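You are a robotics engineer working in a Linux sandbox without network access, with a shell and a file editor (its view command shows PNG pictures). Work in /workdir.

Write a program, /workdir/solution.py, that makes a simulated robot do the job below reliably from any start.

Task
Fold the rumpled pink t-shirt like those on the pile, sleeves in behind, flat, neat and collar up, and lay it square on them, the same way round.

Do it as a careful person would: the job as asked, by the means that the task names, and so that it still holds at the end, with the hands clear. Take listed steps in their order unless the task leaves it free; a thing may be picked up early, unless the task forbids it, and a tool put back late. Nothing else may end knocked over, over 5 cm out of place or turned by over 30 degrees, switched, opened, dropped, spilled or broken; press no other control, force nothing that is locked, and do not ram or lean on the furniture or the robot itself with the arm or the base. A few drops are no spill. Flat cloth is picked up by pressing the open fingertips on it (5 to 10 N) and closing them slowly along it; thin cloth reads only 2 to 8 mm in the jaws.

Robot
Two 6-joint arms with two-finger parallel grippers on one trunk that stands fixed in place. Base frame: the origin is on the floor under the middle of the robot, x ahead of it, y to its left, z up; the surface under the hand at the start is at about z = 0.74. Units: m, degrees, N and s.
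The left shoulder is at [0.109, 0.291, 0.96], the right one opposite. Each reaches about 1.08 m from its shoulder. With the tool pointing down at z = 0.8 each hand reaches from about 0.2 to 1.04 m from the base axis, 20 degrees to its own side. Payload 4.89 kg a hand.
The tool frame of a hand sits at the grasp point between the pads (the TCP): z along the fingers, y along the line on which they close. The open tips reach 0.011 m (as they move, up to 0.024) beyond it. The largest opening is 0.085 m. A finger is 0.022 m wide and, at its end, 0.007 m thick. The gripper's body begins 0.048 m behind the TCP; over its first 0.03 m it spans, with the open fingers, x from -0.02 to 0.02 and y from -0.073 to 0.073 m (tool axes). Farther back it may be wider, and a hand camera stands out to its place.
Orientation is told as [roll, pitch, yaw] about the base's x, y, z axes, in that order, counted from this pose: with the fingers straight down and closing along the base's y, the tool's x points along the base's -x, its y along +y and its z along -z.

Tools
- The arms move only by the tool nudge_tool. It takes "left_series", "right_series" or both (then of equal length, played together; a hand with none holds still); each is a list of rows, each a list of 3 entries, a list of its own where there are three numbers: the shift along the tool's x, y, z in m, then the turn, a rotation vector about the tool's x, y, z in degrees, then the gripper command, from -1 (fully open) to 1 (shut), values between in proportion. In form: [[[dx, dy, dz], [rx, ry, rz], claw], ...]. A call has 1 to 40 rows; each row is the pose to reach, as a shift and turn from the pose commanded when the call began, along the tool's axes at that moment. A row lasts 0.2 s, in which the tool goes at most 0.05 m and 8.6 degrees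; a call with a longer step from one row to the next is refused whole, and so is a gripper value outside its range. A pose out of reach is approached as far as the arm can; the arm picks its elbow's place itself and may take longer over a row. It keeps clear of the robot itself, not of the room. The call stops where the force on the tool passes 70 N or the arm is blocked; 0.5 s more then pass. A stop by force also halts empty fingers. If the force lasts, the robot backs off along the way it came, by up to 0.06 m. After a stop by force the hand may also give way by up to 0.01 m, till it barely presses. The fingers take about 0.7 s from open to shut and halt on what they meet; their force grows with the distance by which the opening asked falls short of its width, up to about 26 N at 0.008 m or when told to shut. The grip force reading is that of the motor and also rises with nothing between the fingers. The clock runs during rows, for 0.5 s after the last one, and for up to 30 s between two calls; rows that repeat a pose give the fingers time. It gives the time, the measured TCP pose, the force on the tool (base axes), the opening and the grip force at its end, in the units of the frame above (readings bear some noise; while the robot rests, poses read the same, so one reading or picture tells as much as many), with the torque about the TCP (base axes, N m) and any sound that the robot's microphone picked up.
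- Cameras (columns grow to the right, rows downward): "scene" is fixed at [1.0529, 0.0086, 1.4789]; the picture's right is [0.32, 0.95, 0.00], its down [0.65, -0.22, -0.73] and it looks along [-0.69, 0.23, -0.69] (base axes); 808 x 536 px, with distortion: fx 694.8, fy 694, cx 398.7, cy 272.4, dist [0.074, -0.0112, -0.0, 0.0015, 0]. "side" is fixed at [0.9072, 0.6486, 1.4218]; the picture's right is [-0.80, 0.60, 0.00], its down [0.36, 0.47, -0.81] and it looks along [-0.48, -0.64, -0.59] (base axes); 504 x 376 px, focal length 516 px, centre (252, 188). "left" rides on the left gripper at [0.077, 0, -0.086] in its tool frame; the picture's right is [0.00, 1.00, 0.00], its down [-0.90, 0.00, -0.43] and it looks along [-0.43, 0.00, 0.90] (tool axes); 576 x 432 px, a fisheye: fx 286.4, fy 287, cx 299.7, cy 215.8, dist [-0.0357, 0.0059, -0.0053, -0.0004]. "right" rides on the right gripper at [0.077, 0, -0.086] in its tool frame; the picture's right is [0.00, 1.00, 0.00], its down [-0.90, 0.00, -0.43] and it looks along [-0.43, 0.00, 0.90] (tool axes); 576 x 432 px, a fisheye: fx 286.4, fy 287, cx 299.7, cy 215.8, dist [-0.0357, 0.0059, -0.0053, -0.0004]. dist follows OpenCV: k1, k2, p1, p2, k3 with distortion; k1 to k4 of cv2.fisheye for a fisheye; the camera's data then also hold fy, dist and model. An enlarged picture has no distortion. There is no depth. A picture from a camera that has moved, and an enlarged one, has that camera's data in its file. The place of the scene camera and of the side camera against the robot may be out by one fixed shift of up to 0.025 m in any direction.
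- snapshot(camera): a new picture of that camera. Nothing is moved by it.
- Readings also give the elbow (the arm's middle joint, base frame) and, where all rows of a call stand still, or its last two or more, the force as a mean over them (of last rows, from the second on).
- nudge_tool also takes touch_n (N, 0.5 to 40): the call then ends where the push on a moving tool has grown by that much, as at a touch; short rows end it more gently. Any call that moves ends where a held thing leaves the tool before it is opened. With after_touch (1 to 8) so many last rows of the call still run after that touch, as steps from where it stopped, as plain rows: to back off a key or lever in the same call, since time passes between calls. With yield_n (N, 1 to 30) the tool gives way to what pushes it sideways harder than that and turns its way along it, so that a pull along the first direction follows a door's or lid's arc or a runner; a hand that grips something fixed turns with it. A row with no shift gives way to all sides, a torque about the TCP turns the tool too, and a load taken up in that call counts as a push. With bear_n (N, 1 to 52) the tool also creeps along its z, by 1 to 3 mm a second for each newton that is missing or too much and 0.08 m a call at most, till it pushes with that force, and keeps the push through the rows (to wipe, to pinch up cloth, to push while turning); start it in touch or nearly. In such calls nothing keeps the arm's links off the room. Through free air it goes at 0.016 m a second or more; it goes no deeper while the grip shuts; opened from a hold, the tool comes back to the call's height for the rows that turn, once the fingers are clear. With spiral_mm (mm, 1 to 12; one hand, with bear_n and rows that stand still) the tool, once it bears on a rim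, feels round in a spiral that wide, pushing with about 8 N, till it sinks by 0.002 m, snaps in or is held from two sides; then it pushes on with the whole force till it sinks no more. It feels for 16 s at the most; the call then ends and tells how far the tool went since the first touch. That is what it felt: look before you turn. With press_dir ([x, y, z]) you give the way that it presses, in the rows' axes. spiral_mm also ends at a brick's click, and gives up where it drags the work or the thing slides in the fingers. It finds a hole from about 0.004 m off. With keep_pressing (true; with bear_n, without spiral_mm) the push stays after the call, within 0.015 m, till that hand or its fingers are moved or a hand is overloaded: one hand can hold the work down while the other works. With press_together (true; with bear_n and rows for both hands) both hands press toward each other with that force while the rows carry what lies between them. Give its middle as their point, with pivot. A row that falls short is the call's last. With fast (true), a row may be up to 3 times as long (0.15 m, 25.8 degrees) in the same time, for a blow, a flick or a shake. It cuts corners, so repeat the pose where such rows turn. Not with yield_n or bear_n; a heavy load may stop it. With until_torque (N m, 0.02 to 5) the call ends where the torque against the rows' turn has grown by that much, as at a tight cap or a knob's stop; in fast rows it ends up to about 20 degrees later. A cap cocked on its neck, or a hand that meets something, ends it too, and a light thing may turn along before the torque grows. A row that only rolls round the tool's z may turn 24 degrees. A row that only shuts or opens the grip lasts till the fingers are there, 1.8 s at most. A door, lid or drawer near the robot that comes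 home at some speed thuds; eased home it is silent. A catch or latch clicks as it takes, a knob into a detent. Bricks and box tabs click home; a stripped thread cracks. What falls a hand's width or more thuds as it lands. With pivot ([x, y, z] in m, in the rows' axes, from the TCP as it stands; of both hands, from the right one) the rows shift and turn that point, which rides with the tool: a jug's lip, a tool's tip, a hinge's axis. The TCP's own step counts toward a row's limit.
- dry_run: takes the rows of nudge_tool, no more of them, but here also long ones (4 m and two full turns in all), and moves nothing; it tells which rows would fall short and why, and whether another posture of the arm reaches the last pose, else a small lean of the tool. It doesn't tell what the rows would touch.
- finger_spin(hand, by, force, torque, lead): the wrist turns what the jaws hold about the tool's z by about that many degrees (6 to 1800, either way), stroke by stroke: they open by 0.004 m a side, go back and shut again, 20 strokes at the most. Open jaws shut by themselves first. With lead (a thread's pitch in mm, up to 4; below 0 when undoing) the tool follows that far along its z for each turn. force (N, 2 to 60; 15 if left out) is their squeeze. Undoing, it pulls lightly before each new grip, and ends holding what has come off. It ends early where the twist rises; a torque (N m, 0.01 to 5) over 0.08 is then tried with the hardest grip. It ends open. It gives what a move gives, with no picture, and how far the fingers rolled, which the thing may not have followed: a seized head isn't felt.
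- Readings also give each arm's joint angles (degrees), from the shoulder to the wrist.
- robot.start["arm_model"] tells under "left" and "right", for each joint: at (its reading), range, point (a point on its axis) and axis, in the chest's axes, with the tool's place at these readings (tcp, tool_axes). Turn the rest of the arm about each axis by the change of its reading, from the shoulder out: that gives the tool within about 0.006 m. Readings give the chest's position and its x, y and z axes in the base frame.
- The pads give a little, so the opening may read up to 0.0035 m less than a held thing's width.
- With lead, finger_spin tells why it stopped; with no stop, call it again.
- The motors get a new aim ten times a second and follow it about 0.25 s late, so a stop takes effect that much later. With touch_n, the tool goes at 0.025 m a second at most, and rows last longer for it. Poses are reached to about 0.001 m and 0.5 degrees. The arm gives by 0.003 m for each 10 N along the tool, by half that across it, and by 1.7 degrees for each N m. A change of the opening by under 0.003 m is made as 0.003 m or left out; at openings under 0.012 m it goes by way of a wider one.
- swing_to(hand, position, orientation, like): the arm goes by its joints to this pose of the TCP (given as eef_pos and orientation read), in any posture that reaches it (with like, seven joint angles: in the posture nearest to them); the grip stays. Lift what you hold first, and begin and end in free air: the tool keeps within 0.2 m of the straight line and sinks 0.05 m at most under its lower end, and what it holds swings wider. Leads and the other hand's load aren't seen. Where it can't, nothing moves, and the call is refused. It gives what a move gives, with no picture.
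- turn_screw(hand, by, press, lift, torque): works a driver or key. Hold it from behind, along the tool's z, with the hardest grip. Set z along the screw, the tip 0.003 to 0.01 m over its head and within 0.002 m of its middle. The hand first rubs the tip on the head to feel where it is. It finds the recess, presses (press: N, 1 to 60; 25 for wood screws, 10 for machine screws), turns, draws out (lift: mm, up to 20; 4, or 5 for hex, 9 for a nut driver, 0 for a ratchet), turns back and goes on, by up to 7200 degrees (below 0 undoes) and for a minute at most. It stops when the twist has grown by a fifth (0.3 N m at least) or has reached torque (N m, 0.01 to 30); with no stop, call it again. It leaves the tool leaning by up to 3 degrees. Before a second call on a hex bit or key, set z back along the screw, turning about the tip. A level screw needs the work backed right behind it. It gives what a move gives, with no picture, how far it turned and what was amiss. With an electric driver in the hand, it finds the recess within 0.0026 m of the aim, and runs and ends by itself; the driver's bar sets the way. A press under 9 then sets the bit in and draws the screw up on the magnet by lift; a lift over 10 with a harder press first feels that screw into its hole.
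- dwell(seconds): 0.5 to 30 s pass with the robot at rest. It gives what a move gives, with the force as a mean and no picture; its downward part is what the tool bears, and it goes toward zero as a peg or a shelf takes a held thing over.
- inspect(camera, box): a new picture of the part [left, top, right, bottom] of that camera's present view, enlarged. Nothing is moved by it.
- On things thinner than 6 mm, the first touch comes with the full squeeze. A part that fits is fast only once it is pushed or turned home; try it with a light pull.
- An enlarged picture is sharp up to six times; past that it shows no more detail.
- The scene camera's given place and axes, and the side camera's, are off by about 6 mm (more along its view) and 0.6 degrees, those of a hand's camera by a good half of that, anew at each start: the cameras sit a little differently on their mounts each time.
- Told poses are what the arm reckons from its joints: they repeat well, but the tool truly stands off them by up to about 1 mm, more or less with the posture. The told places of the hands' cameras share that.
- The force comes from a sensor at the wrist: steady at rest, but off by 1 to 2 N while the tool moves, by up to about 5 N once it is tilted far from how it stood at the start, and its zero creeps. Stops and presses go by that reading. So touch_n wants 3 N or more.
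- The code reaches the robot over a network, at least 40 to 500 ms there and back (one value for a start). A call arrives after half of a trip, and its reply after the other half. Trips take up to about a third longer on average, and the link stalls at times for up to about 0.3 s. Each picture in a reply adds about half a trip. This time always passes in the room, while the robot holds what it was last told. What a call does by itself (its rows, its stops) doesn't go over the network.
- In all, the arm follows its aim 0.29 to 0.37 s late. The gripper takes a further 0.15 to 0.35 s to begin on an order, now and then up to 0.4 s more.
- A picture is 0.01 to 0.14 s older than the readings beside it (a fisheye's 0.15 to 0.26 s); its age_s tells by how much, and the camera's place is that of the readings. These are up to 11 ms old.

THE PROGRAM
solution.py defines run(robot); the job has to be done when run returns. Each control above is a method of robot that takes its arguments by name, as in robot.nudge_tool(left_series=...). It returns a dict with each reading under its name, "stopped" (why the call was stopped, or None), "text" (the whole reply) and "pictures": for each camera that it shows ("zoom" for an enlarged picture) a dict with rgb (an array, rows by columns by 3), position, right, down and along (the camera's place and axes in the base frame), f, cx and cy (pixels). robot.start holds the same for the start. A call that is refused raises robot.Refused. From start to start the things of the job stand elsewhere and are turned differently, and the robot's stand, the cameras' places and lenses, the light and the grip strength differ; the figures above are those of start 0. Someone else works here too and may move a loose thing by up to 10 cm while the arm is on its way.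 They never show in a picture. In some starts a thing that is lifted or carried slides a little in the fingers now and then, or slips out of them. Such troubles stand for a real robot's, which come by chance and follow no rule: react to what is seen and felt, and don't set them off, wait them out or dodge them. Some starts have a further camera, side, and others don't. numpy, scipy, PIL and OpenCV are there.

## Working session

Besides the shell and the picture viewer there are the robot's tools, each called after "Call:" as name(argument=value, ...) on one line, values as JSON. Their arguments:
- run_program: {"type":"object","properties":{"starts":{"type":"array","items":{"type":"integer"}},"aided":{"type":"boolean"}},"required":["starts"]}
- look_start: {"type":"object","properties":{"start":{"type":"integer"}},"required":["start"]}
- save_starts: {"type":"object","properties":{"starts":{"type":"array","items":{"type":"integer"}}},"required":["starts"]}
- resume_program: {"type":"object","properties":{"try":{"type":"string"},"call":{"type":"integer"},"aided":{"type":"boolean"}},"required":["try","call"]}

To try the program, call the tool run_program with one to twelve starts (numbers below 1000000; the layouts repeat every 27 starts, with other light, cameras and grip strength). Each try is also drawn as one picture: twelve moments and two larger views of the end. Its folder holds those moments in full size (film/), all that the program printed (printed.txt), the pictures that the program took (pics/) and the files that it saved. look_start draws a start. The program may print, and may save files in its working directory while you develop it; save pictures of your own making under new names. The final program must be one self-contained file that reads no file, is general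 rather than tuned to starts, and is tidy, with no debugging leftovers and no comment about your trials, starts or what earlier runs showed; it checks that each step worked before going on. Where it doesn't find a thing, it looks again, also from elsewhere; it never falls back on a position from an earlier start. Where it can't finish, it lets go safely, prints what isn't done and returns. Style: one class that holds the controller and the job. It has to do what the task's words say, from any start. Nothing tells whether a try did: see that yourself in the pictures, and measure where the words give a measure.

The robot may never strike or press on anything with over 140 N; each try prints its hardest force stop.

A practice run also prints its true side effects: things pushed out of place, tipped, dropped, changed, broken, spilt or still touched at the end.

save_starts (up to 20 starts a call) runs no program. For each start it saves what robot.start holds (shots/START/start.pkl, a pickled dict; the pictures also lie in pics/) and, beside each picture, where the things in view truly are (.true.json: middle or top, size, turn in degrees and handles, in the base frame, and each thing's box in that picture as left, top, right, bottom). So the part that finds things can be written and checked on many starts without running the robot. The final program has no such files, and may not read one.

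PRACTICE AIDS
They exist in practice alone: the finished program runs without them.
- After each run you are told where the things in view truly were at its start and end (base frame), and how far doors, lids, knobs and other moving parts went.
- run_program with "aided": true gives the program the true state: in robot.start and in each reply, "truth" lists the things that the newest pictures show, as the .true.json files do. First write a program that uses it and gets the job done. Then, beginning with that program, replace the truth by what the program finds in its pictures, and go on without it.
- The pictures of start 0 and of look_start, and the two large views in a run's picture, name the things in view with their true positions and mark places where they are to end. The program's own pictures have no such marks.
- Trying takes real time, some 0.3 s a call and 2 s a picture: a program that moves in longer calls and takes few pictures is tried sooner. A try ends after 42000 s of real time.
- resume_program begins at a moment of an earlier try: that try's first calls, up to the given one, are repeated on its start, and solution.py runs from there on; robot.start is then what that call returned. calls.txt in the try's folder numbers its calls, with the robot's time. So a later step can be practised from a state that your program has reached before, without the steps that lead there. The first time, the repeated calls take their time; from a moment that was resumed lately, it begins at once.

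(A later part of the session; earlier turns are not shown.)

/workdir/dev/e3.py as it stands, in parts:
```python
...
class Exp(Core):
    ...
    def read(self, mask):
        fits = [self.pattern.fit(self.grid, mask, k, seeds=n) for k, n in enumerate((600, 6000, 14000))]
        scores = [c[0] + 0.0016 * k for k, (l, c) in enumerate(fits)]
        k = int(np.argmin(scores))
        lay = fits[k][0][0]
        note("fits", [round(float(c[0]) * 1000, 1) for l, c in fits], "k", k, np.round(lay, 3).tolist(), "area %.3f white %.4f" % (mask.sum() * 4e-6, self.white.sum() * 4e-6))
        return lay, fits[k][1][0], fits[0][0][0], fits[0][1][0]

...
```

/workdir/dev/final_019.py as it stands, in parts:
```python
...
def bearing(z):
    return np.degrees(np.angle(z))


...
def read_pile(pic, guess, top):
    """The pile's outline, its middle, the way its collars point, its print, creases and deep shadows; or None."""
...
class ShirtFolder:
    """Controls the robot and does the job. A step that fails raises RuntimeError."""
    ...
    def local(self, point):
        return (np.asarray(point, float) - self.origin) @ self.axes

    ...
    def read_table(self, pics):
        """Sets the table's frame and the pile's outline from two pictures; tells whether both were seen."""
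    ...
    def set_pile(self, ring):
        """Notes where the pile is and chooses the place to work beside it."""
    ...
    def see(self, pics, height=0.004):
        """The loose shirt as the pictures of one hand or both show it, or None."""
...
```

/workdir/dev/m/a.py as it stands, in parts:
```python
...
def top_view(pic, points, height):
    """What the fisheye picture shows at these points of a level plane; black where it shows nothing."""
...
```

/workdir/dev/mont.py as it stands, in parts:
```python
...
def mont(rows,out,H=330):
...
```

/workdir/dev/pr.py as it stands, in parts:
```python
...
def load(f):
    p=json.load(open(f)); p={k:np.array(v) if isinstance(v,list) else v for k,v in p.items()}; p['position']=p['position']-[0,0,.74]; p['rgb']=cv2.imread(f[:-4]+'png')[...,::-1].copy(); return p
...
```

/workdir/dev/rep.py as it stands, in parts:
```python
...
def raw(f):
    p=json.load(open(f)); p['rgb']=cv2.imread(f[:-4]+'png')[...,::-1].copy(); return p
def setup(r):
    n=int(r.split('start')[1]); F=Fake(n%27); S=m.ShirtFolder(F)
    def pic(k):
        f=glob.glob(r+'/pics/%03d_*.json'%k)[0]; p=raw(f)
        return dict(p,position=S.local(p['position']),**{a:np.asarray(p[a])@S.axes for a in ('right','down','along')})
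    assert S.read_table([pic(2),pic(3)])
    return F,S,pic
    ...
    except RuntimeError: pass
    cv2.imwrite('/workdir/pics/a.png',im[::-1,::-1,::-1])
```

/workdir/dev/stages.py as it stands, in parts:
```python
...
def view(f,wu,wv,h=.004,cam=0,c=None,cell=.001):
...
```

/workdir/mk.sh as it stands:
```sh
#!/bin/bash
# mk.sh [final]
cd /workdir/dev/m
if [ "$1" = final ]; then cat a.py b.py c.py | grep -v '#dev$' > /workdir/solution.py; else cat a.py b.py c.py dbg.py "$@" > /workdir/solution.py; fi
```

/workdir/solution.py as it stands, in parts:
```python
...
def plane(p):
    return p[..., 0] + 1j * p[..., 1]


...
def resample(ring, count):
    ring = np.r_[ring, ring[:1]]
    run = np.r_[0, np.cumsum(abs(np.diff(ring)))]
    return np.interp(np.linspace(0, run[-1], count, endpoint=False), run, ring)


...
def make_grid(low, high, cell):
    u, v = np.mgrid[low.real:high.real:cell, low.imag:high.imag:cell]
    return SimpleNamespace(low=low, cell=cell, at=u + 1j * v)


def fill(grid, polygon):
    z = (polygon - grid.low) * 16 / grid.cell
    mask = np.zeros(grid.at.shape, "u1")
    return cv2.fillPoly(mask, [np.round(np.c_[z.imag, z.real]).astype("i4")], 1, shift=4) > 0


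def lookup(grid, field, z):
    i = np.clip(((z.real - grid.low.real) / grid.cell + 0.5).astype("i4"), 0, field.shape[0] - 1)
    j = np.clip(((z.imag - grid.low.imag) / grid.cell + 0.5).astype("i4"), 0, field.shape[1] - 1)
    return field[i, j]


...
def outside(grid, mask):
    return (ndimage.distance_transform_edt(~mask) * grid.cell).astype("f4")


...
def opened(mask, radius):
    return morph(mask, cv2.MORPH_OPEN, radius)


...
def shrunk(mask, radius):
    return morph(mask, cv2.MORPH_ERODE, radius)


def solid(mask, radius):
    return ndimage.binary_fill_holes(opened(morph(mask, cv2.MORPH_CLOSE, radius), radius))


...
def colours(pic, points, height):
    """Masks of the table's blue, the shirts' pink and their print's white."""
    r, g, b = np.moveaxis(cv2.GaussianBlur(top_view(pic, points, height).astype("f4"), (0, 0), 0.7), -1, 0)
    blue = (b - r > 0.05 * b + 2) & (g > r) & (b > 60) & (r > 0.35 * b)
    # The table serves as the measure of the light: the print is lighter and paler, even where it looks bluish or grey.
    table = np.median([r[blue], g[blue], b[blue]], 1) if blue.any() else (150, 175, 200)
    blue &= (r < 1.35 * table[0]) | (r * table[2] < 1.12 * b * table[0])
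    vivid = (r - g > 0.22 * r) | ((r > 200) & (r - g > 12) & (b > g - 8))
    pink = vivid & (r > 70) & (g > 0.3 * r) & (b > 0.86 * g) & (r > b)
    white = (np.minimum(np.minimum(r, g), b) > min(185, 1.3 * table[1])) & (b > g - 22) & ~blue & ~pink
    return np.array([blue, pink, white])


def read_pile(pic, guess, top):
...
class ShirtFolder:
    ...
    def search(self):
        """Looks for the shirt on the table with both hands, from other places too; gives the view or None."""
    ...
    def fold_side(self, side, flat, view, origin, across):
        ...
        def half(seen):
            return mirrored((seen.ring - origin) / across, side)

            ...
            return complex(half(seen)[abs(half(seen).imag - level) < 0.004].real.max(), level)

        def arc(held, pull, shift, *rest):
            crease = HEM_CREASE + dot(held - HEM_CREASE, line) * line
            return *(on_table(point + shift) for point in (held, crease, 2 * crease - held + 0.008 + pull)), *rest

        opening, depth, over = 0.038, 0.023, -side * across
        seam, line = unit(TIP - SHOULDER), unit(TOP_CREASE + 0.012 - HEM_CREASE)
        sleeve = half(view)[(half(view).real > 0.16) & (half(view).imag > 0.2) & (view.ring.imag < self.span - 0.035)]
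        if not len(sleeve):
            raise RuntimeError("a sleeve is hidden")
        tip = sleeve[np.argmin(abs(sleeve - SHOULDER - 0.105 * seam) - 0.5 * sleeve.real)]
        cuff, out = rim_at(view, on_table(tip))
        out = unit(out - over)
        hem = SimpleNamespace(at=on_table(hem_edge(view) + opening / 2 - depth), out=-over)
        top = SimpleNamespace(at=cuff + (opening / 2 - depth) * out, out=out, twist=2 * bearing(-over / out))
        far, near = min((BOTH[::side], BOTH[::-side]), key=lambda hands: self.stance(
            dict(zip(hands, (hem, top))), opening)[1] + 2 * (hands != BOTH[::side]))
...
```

```bash
cd /workdir && cp -r dev/m dev/m019 && python3 - <<'E'
import re
def sub(old,new):
    hit=0
    for f in ('a','b','c'):
        p=f'dev/m/{f}.py'; s=open(p).read()
        if old in s:
            assert s.count(old)==1; open(p,'w').write(s.replace(old,new)); hit+=1
    assert hit==1,old
sub("""    pink = vivid & (r > 70) & (g > 0.3 * r) & (b > 0.86 * g) & (r > b)
""","""    pink = vivid & (r > 70) & (g > 0.3 * r) & (b > 0.86 * g) & (r > b)
    # In warm light the print is tinted too, but far less than the cloth around it.
    if pink.any():
        pink &= (r - g > 0.25 * np.median((r - g)[pink])) | (r < 200)
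""")
sub("""        sleeve = half(view)[(half(view).real > 0.16) & (half(view).imag > 0.2) & (view.ring.imag < self.span - 0.035)]
""","""        # The outer finger's knuckle needs room between the sleeve and the pile.
        from_pile = lookup(view.grid, outside(view.grid, fill(view.grid, self.pile)), view.ring)
        free = (from_pile > 0.051) & (view.ring.imag < self.span - 0.035)
        sleeve = half(view)[(half(view).real > 0.16) & (half(view).imag > 0.2) & free]
""")
E
./mk.sh final && diff solution.py dev/final_019.py; cat > dev/cmpcol.py <<'E'
import sys,glob,pickle,importlib.util,numpy as np,cv2; sys.path.insert(0,'/workdir/dev'); from stages import m; from pr import load
from multiprocessing import Pool
sp=importlib.util.spec_from_file_location('old','/workdir/dev/final_019.py'); old=importlib.util.module_from_spec(sp); sp.loader.exec_module(old)
def pics(f):
    return [load(f)] if f.endswith('json') else pickle.load(open(f,'rb'))['pics']
def grid(p):
    c=m.plane(p['position'])+m.plane(p['along'])*p['position'][2]/-p['along'][2]; return m.make_grid(c-.4-.45j,c+.4+.45j,.002)
def one(f):
    out=[]
    for k,p in enumerate(pics(f)):
        if not .3<p['position'][2]<.7 or p['along'][2]>-.5: continue
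        g=grid(p); a,b=old.colours(p,g.at,.01),m.colours(p,g.at,.01)
        fab=m.shrunk(m.solid(m.opened(a[1],2),2),3)
        out.append((f,k,int(m.opened(a[2]&fab,2).sum()),int(m.opened(b[2]&fab,2).sum()),int(m.solid(m.opened(a[1],2),2).sum()),int(m.solid(m.opened(b[1],2),2).sum())))
    return out
if __name__=='__main__':
    fs=[f for f in sorted(glob.glob('runs/*/pics/*.json')+glob.glob('shots/*/pics/*.json')) if f.endswith(('left.json','right.json'))]+sorted(glob.glob('runs/01[1-5]*/k*.pkl'))
    with Pool(2) as P: R=sum(P.map(one,fs,chunksize=20),[])
    pickle.dump(R,open('dev/cmpcol.pkl','wb')); print(len(R))
    print('white gained'); [print(r) for r in sorted(R,key=lambda r:(r[2]+50)/(r[3]+50))[:32]]
    print('area lost'); [print(r) for r in sorted(R,key=lambda r:r[5]-r[4])[:10]]
E
timeout 560 python3 dev/cmpcol.py
```

```text
251,253d250
<     # In warm light the print is tinted too, but far less than the cloth around it.
<     if pink.any():
<         pink &= (r - g > 0.25 * np.median((r - g)[pink])) | (r < 200)
1059,1062c1056
<         # The outer finger's knuckle needs room between the sleeve and the pile.
<         from_pile = lookup(view.grid, outside(view.grid, fill(view.grid, self.pile)), view.ring)
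<         free = (from_pile > 0.051) & (view.ring.imag < self.span - 0.035)
<         sleeve = half(view)[(half(view).real > 0.16) & (half(view).imag > 0.2) & free]
---
>         sleeve = half(view)[(half(view).real > 0.16) & (half(view).imag > 0.2) & (view.ring.imag < self.span - 0.035)]
2950
white gained
('runs/014_start135016/k04_lay_flat.pkl', 0, 0, 2207, 43855, 43855)
('runs/014_start135016/k02_tip.pkl', 0, 0, 1495, 26401, 26401)
('runs/015_start13210/k05_lift_by_hem.pkl', 1, 0, 1095, 34954, 34954)
('runs/019_start149669/pics/098_right.json', 0, 0, 991, 26929, 25611)
('runs/020_start206607/pics/051_right.json', 0, 132, 1341, 34977, 34977)
('runs/015_start13210/k08_crease.pkl', 0, 0, 277, 27559, 26975)
('shots/17/pics/000_right.json', 0, 0, 179, 9618, 9591)
('runs/014_start12172/k08_crease.pkl', 0, 0, 170, 27631, 27148)
('runs/020_start486758/pics/067_right.json', 0, 427, 1343, 35393, 35393)
('runs/020_start746727/pics/003_right.json', 0, 0, 88, 7889, 7851)
('runs/020_start206607/pics/065_right.json', 0, 112, 363, 25130, 25130)
('runs/020_start206607/pics/059_right.json', 0, 304, 828, 23711, 23711)
('runs/018_start635118/pics/064_right.json', 0, 375, 928, 33791, 33791)
('runs/018_start395402/pics/018_right.json', 0, 0, 59, 8626, 8585)
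('runs/019_start522577/pics/000_right.json', 0, 0, 46, 9124, 9082)
('shots/4/pics/000_right.json', 0, 308, 607, 9778, 9752)
('runs/013_start0/k17_tip.pkl', 0, 0, 39, 10821, 10770)
('runs/018_start917826/pics/000_right.json', 0, 126, 260, 8722, 8662)
('runs/013_start15/k17_tip.pkl', 0, 0, 32, 7117, 7085)
('runs/014_start135016/k12_fold_side.pkl', 0, 807, 1349, 36717, 36717)
('shots/28/pics/000_right.json', 0, 265, 431, 8433, 7851)
('runs/019_start667123/pics/000_right.json', 0, 32, 67, 9218, 9181)
('shots/1/pics/000_right.json', 0, 594, 856, 9378, 9288)
('runs/018_start635118/pics/117_right.json', 0, 0, 20, 26144, 25953)
('runs/014_start135016/k12_fold_side.pkl', 1, 0, 20, 28413, 28393)
('shots/2/pics/000_right.json', 0, 569, 804, 8556, 8504)
('runs/018_start395402/pics/003_right.json', 0, 178, 263, 7248, 7169)
('runs/014_start9009/k03_lay_flat.pkl', 0, 228, 326, 29310, 29270)
('runs/018_start275276/pics/086_left.json', 0, 0, 17, 21736, 21719)
('runs/018_start294046/pics/023_right.json', 0, 0, 17, 12350, 12347)
('shots/15/pics/000_left.json', 0, 22, 45, 9160, 8862)
('runs/014_start12172/k05_lift_by_hem.pkl', 1, 885, 1178, 35782, 35782)
area lost
('runs/014_start2083/k12_pile.pkl', 0, 1786, 1854, 13598, 11716)
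('runs/018_start294046/pics/147_left.json', 0, 1660, 1719, 13461, 11733)
('runs/018_start962755/pics/029_left.json', 0, 1520, 1651, 26986, 25306)
('runs/015_start772750/k12_pile.pkl', 0, 1546, 1621, 21720, 20059)
('runs/018_start962755/pics/052_left.json', 0, 2786, 2898, 42655, 41010)
('runs/013_start4/k29_pile.pkl', 0, 1564, 1611, 20675, 19044)
('runs/012_start2/k13_put_on_pile.pkl', 0, 1561, 1613, 21929, 20301)
('runs/011_start1/k02_tip.pkl', 0, 1517, 1602, 30336, 28709)
('runs/014_start810050/k12_pile.pkl', 0, 1584, 1610, 19269, 17649)
('runs/020_start486758/pics/016_left.json', 0, 1506, 1584, 20062, 18455)
```

```bash
cd /workdir && timeout 550 python3 dev/knuckle.py runs/018_* runs/019_* runs/020_* | awk '{ if ($17<30) print }'; python3 dev/rep.py runs/020_start206607 185 196 86 | head -5
```

```text
018_start275497        span used 0.526 true 0.540  sleeve reach 0.506  grip v 0.470 out  118  knuckle gap  26 mm  flaw 0.70
018_start361413        span used 0.596 true 0.601  sleeve reach 0.556  grip v 0.546 out  100  knuckle gap  18 mm  flaw 0.67
018_start395402        span used 0.540 true 0.551  sleeve reach 0.530  grip v 0.494 out  116  knuckle gap  26 mm  flaw 0.91
018_start609145        span used 0.604 true 0.613  sleeve reach 0.560  grip v 0.544 out  113  knuckle gap  24 mm  flaw 1.33
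018_start684266        span used 0.608 true 0.613  sleeve reach 0.582  grip v 0.566 out  113  knuckle gap  14 mm  flaw 0.91
018_start912441        span used 0.519 true 0.519  sleeve reach 0.514  grip v 0.469 out  119  knuckle gap  19 mm  flaw 0.65
018_start962755        span used 0.531 true 0.544  sleeve reach 0.498  grip v 0.476 out  106  knuckle gap  22 mm  flaw 0.83
019_start510344        span used 0.516 true 0.511  sleeve reach 0.518  grip v 0.472 out  118  knuckle gap  16 mm  flaw 0.69
019_start667123        span used 0.516 true 0.525  sleeve reach 0.480  grip v 0.460 out  103  knuckle gap  21 mm  flaw 0.64
019_start684729        span used 0.556 true 0.559  sleeve reach 0.544  grip v 0.500 out  119  knuckle gap  17 mm  flaw 1.05
019_start684729        span used 0.560 true 0.559  sleeve reach 0.558  grip v 0.506 out  116  knuckle gap  10 mm  flaw 0.84
019_start822511        span used 0.504 true 0.513  sleeve reach 0.482  grip v 0.456 out  114  knuckle gap  21 mm  flaw 0.81
019_start863034        span used 0.576 true 0.580  sleeve reach 0.560  grip v 0.521 out  119  knuckle gap  25 mm  flaw 0.65
020_start159721        span used 0.527 true 0.538  sleeve reach 0.514  grip v 0.472 out  112  knuckle gap  21 mm  flaw 0.61
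020_start159721        span used 0.540 true 0.542  sleeve reach 0.516  grip v 0.484 out  115  knuckle gap  14 mm  flaw 0.94
020_start206607        span used 0.504 true 0.520  sleeve reach 0.474  grip v 0.464 out   77  knuckle gap  18 mm  flaw 0.87
020_start206607        span used 0.524 true 0.504  sleeve reach 0.470  grip v 0.460 out   92  knuckle gap  -2 mm  flaw 0.66
020_start396214        span used 0.537 true 0.550  sleeve reach 0.510  grip v 0.482 out  107  knuckle gap  22 mm  flaw 0.73
020_start606370        span used 0.612 true 0.606  sleeve reach 0.582  grip v 0.560 out  112  knuckle gap  14 mm  flaw 0.63
020_start74747         span used 0.564 true 0.563  sleeve reach 0.534  grip v 0.518 out  116  knuckle gap  29 mm  flaw 0.76
020_start755177        span used 0.544 true 0.551  sleeve reach 0.534  grip v 0.498 out  116  knuckle gap  19 mm  flaw 0.79
span 0.5242857336997986 mid 0.2642857336997986 near 0.11199999999999999
(0.5478556949451149+0.26500009436754396j) 89.99828042702737 0.7650642590787697 left-most 0.502
{0: namespace(at=(0.5299999999936948+0.4200001200470391j), out=(3.0012210096168595e-05+0.9999999995496336j)), 1: namespace(at=(0.2589229023024653+0.48214774604290356j), out=(0.2692744243836788+0.9630634892741176j), twist=31.238751746522308)} 
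 [[  0.53    0.42    0.     -0.002  -0.     -0.      0.038]
 [  0.259   0.482   0.    -15.615   0.131   0.149   0.038]] 1.494597959033405 
```

```bash
cd /workdir && cat > dev/cv2v.py <<'E'
import sys,numpy as np,cv2; sys.path.insert(0,'/workdir/dev'); from cmpcol import *; from mont import mont
rows=[[] for _ in range(6)]
for n,a in enumerate(sys.argv[1:]):
    f,k=a.split(':'); p=pics(f)[int(k)]; c=m.plane(p['position'])+m.plane(p['along'])*p['position'][2]/-p['along'][2]; g=m.make_grid(c-.4-.35j,c+.25+.45j,.002)
    ims=[m.top_view(p,g.at,.01)]
    for M in (old,m):
        kk=M.colours(p,g.at,.01); o=np.zeros_like(ims[0]); o[kk[0]]=(0,0,160); o[kk[1]]=(220,60,60); o[kk[2]]=(255,255,255); ims.append(o)
    for row,i in zip(rows[3*(n//5):],ims):
        i=i[::-1,::-1,::-1].copy(); cv2.putText(i,a[5:].replace('_start','').replace('pics/',''),(2,14),0,.45,(0,255,255)); row.append(i)
mont(rows,'/workdir/pics/a.png',270)
E
python3 dev/cv2v.py runs/014_start135016/k04_lay_flat.pkl:0 runs/014_start135016/k02_tip.pkl:0 runs/015_start13210/k05_lift_by_hem.pkl:1 runs/019_start149669/pics/098_right.json:0 runs/020_start206607/pics/051_right.json:0 runs/015_start13210/k08_crease.pkl:0 runs/014_start12172/k08_crease.pkl:0 runs/018_start635118/pics/064_right.json:0 runs/018_start294046/pics/147_left.json:0 runs/014_start135016/k12_fold_side.pkl:0
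```

```text
(no output)
```

View /workdir/pics/a.png

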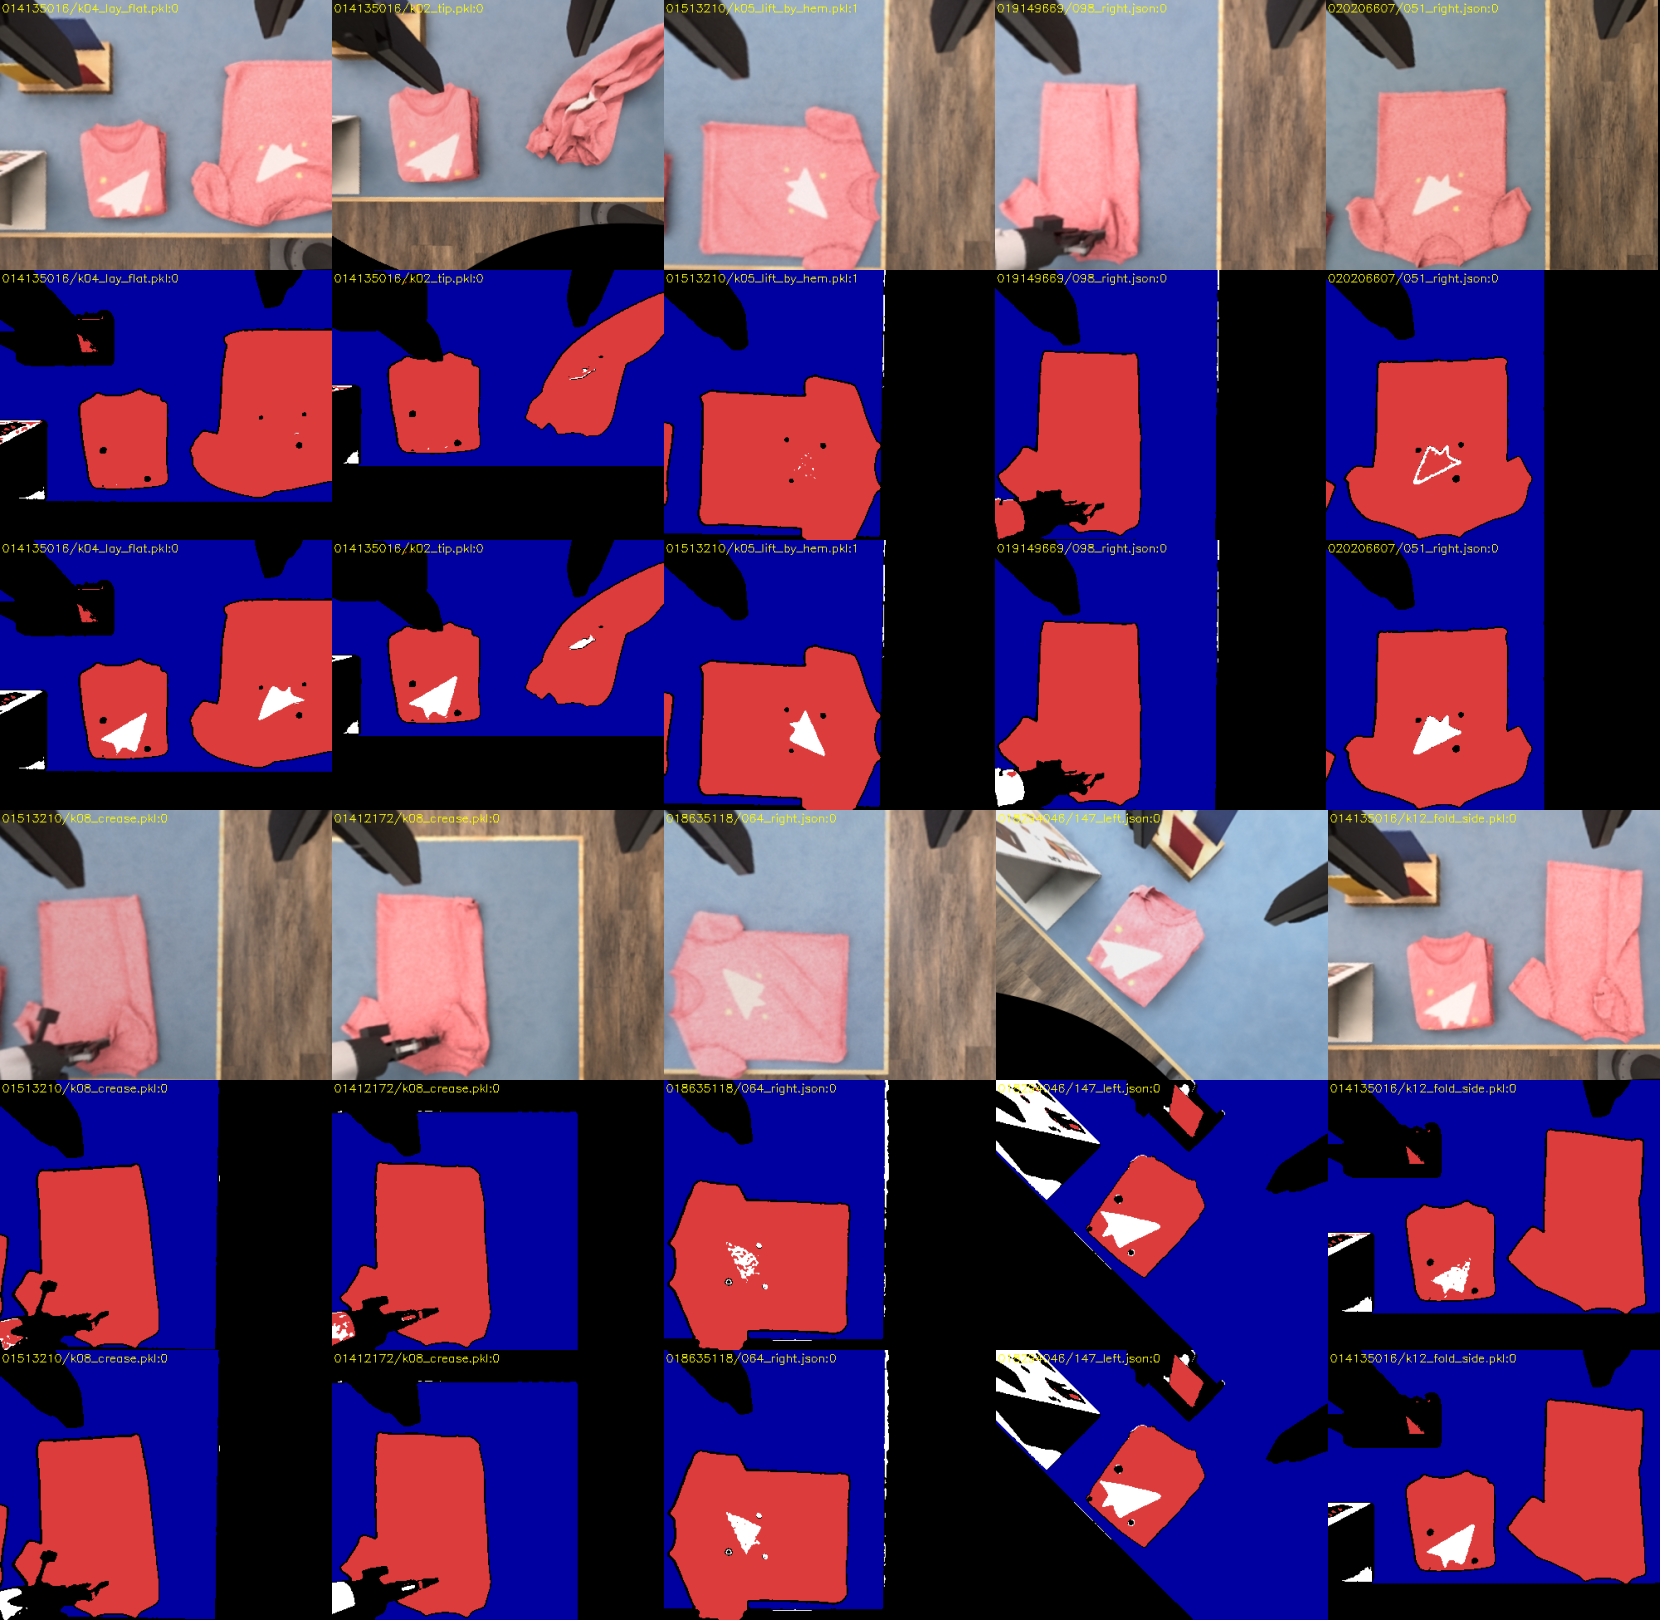

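```bash
cd /workdir && python3 - <<'E'
p='dev/m/'
old="""        from_pile = lookup(view.grid, outside(view.grid, fill(view.grid, self.pile)), view.ring)
        free = (from_pile > 0.051) & (view.ring.imag < self.span - 0.035)
        sleeve = half(view)[(half(view).real > 0.16) & (half(view).imag > 0.2) & free]
"""
new="""        cramped = view.ring[abs(view.ring[:, None] - resample(self.pile, 200)).min(1) < 0.05]
        free = view.ring.imag < cramped.imag.min(initial=self.span - 0.035)
        sleeve = half(view)[(half(view).real > 0.16) & (half(view).imag > 0.2) & free]
"""
hit=0
for f in 'abc':
    s=open(p+f+'.py').read()
    if old in s: open(p+f+'.py','w').write(s.replace(old,new)); hit+=1
print(hit)
E
./mk.sh final && diff solution.py dev/final_019.py; python3 dev/rep.py runs/020_start206607 185 196 86 | head -5
python3 - <<'E'
import sys,numpy as np,cv2; sys.path.insert(0,'/workdir/dev'); from cmpcol import *
for a in "runs/014_start135016/k04_lay_flat.pkl:0 runs/014_start135016/k02_tip.pkl:0 runs/015_start13210/k05_lift_by_hem.pkl:1 runs/020_start206607/pics/051_right.json:0 runs/018_start635118/pics/064_right.json:0 runs/020_start486758/pics/067_right.json:0 runs/014_start12172/k05_lift_by_hem.pkl:1".split():
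    f,k=a.split(':'); p=pics(f)[int(k)]; g=grid(p); im=cv2.GaussianBlur(m.top_view(p,g.at,.01).astype('f4'),(0,0),.7)
    o=old.colours(p,g.at,.01); n=m.colours(p,g.at,.01); fab=m.shrunk(m.solid(m.opened(o[1],2),2),3); core=m.shrunk(n[2]&fab,2); t=im[...,0]-im[...,1]
    print(a,'print',np.median(im[core],0).round(),'tint %.0f'%np.median(t[core]),'cloth %.0f'%np.median(t[o[1]]),'ratio %.2f'%(np.median(t[core])/np.median(t[o[1]])))
E
```

```text
1
251,253d250
<     # In warm light the print is tinted too, but far less than the cloth around it.
<     if pink.any():
<         pink &= (r - g > 0.25 * np.median((r - g)[pink])) | (r < 200)
1059,1062c1056
<         # The outer finger's knuckle needs room between the sleeve and the pile.
<         cramped = view.ring[abs(view.ring[:, None] - resample(self.pile, 200)).min(1) < 0.05]
<         free = view.ring.imag < cramped.imag.min(initial=self.span - 0.035)
<         sleeve = half(view)[(half(view).real > 0.16) & (half(view).imag > 0.2) & free]
---
>         sleeve = half(view)[(half(view).real > 0.16) & (half(view).imag > 0.2) & (view.ring.imag < self.span - 0.035)]
span 0.5242857336997986 mid 0.2642857336997986 near 0.11199999999999999
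(0.5478556949451149+0.26500009436754396j) 89.99828042702737 0.7650642590787697 left-most 0.502
{0: namespace(at=(0.5299999999936948+0.4200001200470391j), out=(3.0012210096168595e-05+0.9999999995496336j)), 1: namespace(at=(0.20746978105752684+0.47027981940721486j), out=(-0.3674452643817041+0.9300451481962901j), twist=-43.11973143895009)} 
 [[ 0.53   0.42   0.    -0.002  0.     0.     0.038]
 [ 0.207  0.47   0.    21.595  0.094  0.046  0.038]] 0.8089912980044955 
runs/014_start135016/k04_lay_flat.pkl:0 print [251. 235. 231.] tint 16 cloth 92 ratio 0.17
runs/014_start135016/k02_tip.pkl:0 print [247. 231. 226.] tint 16 cloth 92 ratio 0.17
runs/015_start13210/k05_lift_by_hem.pkl:1 print [249. 236. 235.] tint 13 cloth 88 ratio 0.15
runs/020_start206607/pics/051_right.json:0 print [246. 230. 223.] tint 16 cloth 97 ratio 0.16
runs/018_start635118/pics/064_right.json:0 print [234. 220. 211.] tint 14 cloth 63 ratio 0.22
runs/020_start486758/pics/067_right.json:0 print [243. 229. 221.] tint 14 cloth 95 ratio 0.14
runs/014_start12172/k05_lift_by_hem.pkl:1 print [248. 238. 232.] tint 10 cloth 103 ratio 0.09
```

```bash
cd /workdir && timeout 550 python3 dev/knuckle.py runs/018_* runs/019_* runs/020_* | awk '{ if ($17<30) print }'
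```

```text
018_start275497        span used 0.526 true 0.540  sleeve reach 0.506  grip v 0.472 out  117  knuckle gap  24 mm  flaw 0.70
018_start361413        span used 0.596 true 0.601  sleeve reach 0.556  grip v 0.546 out  100  knuckle gap  18 mm  flaw 0.67
018_start609145        span used 0.604 true 0.613  sleeve reach 0.560  grip v 0.544 out  113  knuckle gap  24 mm  flaw 1.33
018_start684266        span used 0.608 true 0.613  sleeve reach 0.582  grip v 0.568 out  111  knuckle gap  14 mm  flaw 0.91
018_start912441        span used 0.519 true 0.519  sleeve reach 0.514  grip v 0.470 out  119  knuckle gap  16 mm  flaw 0.65
018_start962755        span used 0.531 true 0.544  sleeve reach 0.498  grip v 0.478 out  104  knuckle gap  20 mm  flaw 0.83
019_start510344        span used 0.516 true 0.511  sleeve reach 0.518  grip v 0.462 out  118  knuckle gap  28 mm  flaw 0.69
019_start667123        span used 0.516 true 0.525  sleeve reach 0.480  grip v 0.462 out  103  knuckle gap  19 mm  flaw 0.64
019_start684729        span used 0.556 true 0.559  sleeve reach 0.544  grip v 0.502 out  119  knuckle gap  15 mm  flaw 1.05
019_start684729        span used 0.560 true 0.559  sleeve reach 0.558  grip v 0.508 out  116  knuckle gap   8 mm  flaw 0.84
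019_start822511        span used 0.504 true 0.513  sleeve reach 0.482  grip v 0.452 out  115  knuckle gap  26 mm  flaw 0.81
019_start863034        span used 0.576 true 0.580  sleeve reach 0.560  grip v 0.523 out  119  knuckle gap  23 mm  flaw 0.65
020_start159721        span used 0.527 true 0.538  sleeve reach 0.514  grip v 0.472 out  112  knuckle gap  21 mm  flaw 0.61
020_start159721        span used 0.540 true 0.542  sleeve reach 0.516  grip v 0.486 out  114  knuckle gap  12 mm  flaw 0.94
020_start206607        span used 0.524 true 0.504  sleeve reach 0.470  grip v 0.460 out   92  knuckle gap  -2 mm  flaw 0.66
020_start209700        span used 0.600 true 0.602  sleeve reach 0.588  grip v 0.552 out  107  knuckle gap   9 mm  flaw 0.67
020_start326705        span used 0.600 true 0.602  sleeve reach 0.590  grip v 0.550 out  115  knuckle gap  13 mm  flaw 0.76
020_start396214        span used 0.537 true 0.550  sleeve reach 0.510  grip v 0.482 out  107  knuckle gap  22 mm  flaw 0.73
020_start606370        span used 0.612 true 0.606  sleeve reach 0.582  grip v 0.558 out  113  knuckle gap  17 mm  flaw 0.63
020_start74747         span used 0.564 true 0.563  sleeve reach 0.534  grip v 0.518 out  116  knuckle gap  29 mm  flaw 0.76
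020_start755177        span used 0.544 true 0.551  sleeve reach 0.534  grip v 0.490 out  117  knuckle gap  28 mm  flaw 0.79
```

```bash
cd /workdir && sed -i 's/r - g > 0.25 \* np.median/r - g > 0.28 * np.median/' dev/m/a.py && ./mk.sh final && grep -n "0.28 \* np.median" solution.py && timeout 500 python3 dev/cmpcol.py | sed -n 1,26p; python3 - <<'E'
import os,re,random
used={int(m.group(1)) for d in os.listdir('/workdir/runs') if (m:=re.search(r'start(\d+)',d))}
random.seed(22); out=[]
for l in (23,24,25,26,3,16,684729%27,209700%27,326705%27,822511%27,510344%27,863034%27):
    while (n:=random.randrange(1000,37000)*27+l) in used: pass
    out.append(n)
print(out,[n%27 for n in out])
E
```

```text
253:        pink &= (r - g > 0.28 * np.median((r - g)[pink])) | (r < 200)
2950
white gained
('runs/014_start135016/k04_lay_flat.pkl', 0, 0, 2321, 43855, 43855)
('runs/014_start135016/k02_tip.pkl', 0, 0, 1553, 26401, 26401)
('runs/015_start13210/k05_lift_by_hem.pkl', 1, 0, 1155, 34954, 34954)
('runs/019_start149669/pics/098_right.json', 0, 0, 1034, 26929, 25562)
('runs/020_start206607/pics/051_right.json', 0, 132, 1341, 34977, 34977)
('runs/015_start13210/k08_crease.pkl', 0, 0, 277, 27559, 26975)
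('shots/17/pics/000_right.json', 0, 0, 230, 9618, 9563)
('runs/014_start12172/k08_crease.pkl', 0, 0, 170, 27631, 27148)
('runs/020_start746727/pics/003_right.json', 0, 0, 138, 7889, 7834)
('runs/018_start294046/pics/023_right.json', 0, 0, 130, 12350, 12200)
('runs/018_start395402/pics/018_right.json', 0, 0, 100, 8626, 8559)
('runs/020_start486758/pics/067_right.json', 0, 427, 1351, 35393, 35393)
('runs/018_start635118/pics/064_right.json', 0, 375, 1065, 33791, 33791)
('runs/013_start15/k17_tip.pkl', 0, 0, 81, 7117, 7063)
('runs/020_start206607/pics/065_right.json', 0, 112, 363, 25130, 25130)
('runs/019_start522577/pics/000_right.json', 0, 0, 76, 9124, 9048)
('runs/020_start206607/pics/059_right.json', 0, 304, 830, 23711, 23711)
('runs/018_start395402/pics/000_right.json', 0, 0, 65, 7265, 6967)
('shots/19/pics/000_right.json', 0, 0, 65, 8756, 8693)
('runs/018_start917826/pics/000_right.json', 0, 126, 338, 8722, 8278)
('runs/019_start667123/pics/000_right.json', 0, 32, 124, 9218, 9144)
('shots/4/pics/000_right.json', 0, 308, 689, 9778, 9735)
('shots/7/pics/000_right.json', 0, 0, 53, 12052, 11960)
('runs/013_start0/k17_tip.pkl', 0, 0, 53, 10821, 10725)
[275396, 456324, 68794, 818207, 353028, 240397, 638613, 167958, 437054, 503452, 114875, 592251] [23, 24, 25, 26, 3, 16, 9, 18, 5, 10, 17, 6]
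```

```bash
cd /workdir && cat > dev/cmpsee.py <<'E'
import sys,glob,importlib.util,numpy as np; sys.path.insert(0,'/workdir/dev')
from rep import *
sp=importlib.util.spec_from_file_location('old','/workdir/dev/final_019.py'); old=importlib.util.module_from_spec(sp); sp.loader.exec_module(old)
pairs=piles=0
for r in sys.argv[1:]:
    F,S,pic=setup(r); O=old.ShirtFolder(F)
    O.read_table([dict(p,position=O.local(p['position'])) for p in (raw(r+'/pics/002_left.json'),raw(r+'/pics/003_right.json'))])
    if abs(O.span-S.span)>.004 or abs(O.origin-S.origin).max()>.003: print(r,'table',O.span,S.span,O.origin,S.origin)
    O.origin,O.axes=S.origin,S.axes; O.set_pile(S.pile)
    L=[int(f.split('/')[-1][:3]) for f in sorted(glob.glob(r+'/pics/*_left.json'))][2:]
    for k in L:
        if glob.glob(r+'/pics/%03d_right.json'%(k+1)):
            P={0:pic(k),1:pic(k+1)}; a,b=O.see(P),S.see(P); pairs+=1
            if (a is None)!=(b is None) or a and (abs(a.area-b.area)>.001 or (len(a.print)>75)!=(len(b.print)>75)): print(r,k,a and (round(a.area,3),len(a.print)),b and (round(b.area,3),len(b.print)))
        elif abs(pic(k)['position'][2]-.42)<.03:
            a,b=old.read_pile(pic(k),S.pile.mean(),.055),m.read_pile(pic(k),S.pile.mean(),.055); piles+=1
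            if (a is None)!=(b is None) or a and (abs(a.middle-b.middle)>.0015 or abs(m.bearing(a.axis/b.axis))>1 or abs(len(a.creases)-len(b.creases))>10 or abs(len(a.shadows)-len(b.shadows))>3 or abs(len(a.print)-len(b.print))>200): print(r,k,'pile',a and b and (abs(a.middle-b.middle),m.bearing(a.axis/b.axis),len(a.creases),len(b.creases),len(a.shadows),len(b.shadows),len(a.print),len(b.print)))
print(pairs,piles)
E
timeout 570 python3 dev/cmpsee.py runs/018_* runs/019_* runs/020_*
```

```text
runs/018_start275497 28 pile (0.0030947283278890876, 3.311407327651978, 1, 1, 8, 8, 1117, 1210)
runs/018_start294046 122 pile (0.003000810358196838, 2.0668675899505624, 0, 0, 0, 0, 1183, 1252)
runs/018_start912441 141 pile (0.0034502471060466255, 2.5207519531250027, 0, 0, 0, 0, 1215, 1283)
runs/019_start522577 248 pile (0.0017167578869435242, 1.2857606410980227, 0, 0, 0, 0, 1259, 1331)
runs/020_start159721 241 pile (0.0029870919850126716, 2.45015561580658, 0, 0, 0, 0, 1248, 1303)
runs/020_start206607 50 (0.142, 58) (0.142, 1288)
runs/020_start206607 306 pile (0.004153932727540731, -3.3898468017578134, 0, 0, 0, 0, 1173, 1258)
runs/020_start486758 30 pile (0.0020875730327452576, -3.970451354980469, 1, 1, 29, 29, 1140, 1249)
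runs/020_start746727 97 pile (0.0013124704253904397, 1.133125305175781, 1, 1, 0, 0, 1193, 1264)
runs/020_start746727 216 pile (0.003186889207096171, 2.939849853515625, 8, 8, 0, 0, 1310, 1388)
393 167
```

```bash
cd /workdir && cat > dev/pv.py <<'E'
import sys,importlib.util,numpy as np; sys.path.insert(0,'/workdir/dev')
from rep import *; from mont import mont
sp=importlib.util.spec_from_file_location('old','/workdir/dev/final_019.py'); old=importlib.util.module_from_spec(sp); sp.loader.exec_module(old)
rows=[[],[]]
for a in sys.argv[1:]:
    r,k=a.split(':'); r='runs/'+r; F,S,pic=setup(r); p=pic(int(k)); c=S.pile.mean(); g=m.make_grid(c-.17-.15j,c+.17+.15j,.001)
    im=m.top_view(p,g.at,.028).copy(); g2=m.make_grid(c-.17-.15j,c+.17+.15j,.002); o=np.zeros(g2.at.shape+(3,),'u1')
    for M,col,ch in ((old,(0,255,0),1),(m,(0,0,255),2)):
        q=M.read_pile(p,c,.042); z=(q.ring-g.low)/.001; cv2.polylines(im,[np.c_[z.imag,z.real].round().astype('i4')],True,col,1)
        o[...,ch]=255*m.opened(m.solid(M.colours(p,g2.at,.028)[1],2),4); print(a,np.round(q.middle,4),round(m.bearing(q.axis),1))
    rows[0].append(im[::-1,::-1,::-1].copy()); rows[1].append(cv2.resize(o,None,fx=2,fy=2)[::-1,::-1,::-1].copy())
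mont(rows,'/workdir/pics/a.png',400)
E
python3 dev/pv.py 018_start294046:122 018_start912441:141 020_start159721:241 020_start206607:306 020_start746727:216
```

```text
018_start294046:122 (0.1567+0.6341j) 6.1
018_start294046:122 (0.1575+0.6355j) 5.0
018_start912441:141 (0.1569+0.6259j) -13.4
018_start912441:141 (0.1597+0.6285j) -16.3
020_start159721:241 (0.157+0.6346j) 4.7
020_start159721:241 (0.1581+0.6364j) 3.2
020_start206607:306 (0.1774+0.5971j) -12.3
020_start206607:306 (0.18+0.6006j) -8.7
020_start746727:216 (0.1573+0.6447j) -4.1
020_start746727:216 (0.1581+0.6453j) -5.2
```

View /workdir/pics/a.png

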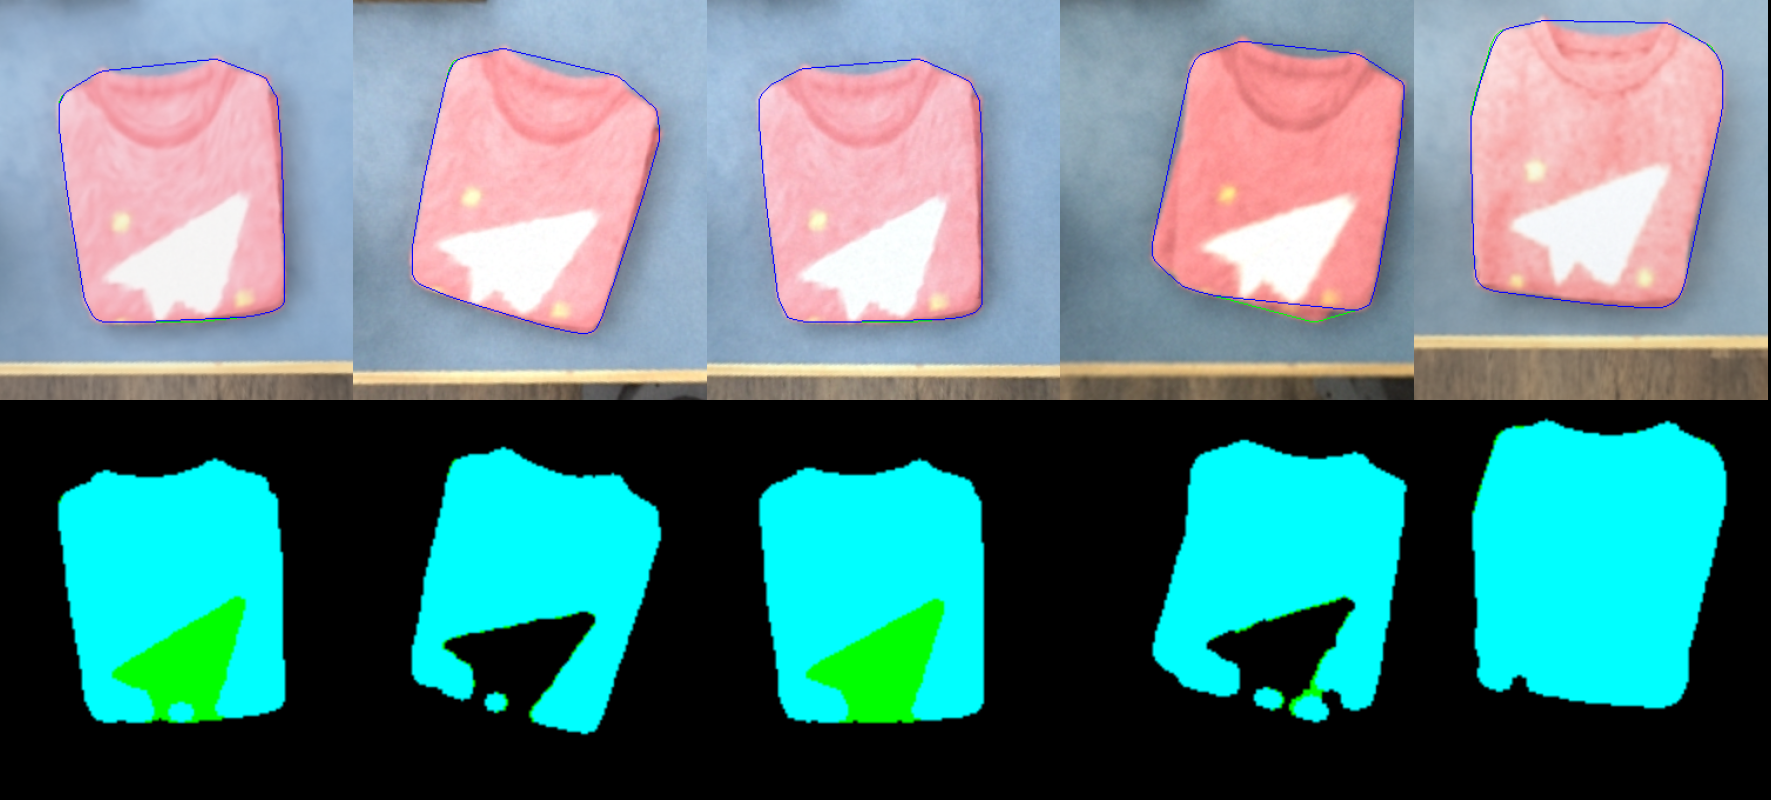

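```bash
cd /workdir && cp solution.py dev/final_022.py && python3 -c "import ast;ast.parse(open('solution.py').read())" && awk 'length>120' solution.py | wc -l && grep -c '#dev\|debug' solution.py; df -h . | tail -1
```

```text
0
0
/dev/vda        252G  4.5G   77G   6% /
```

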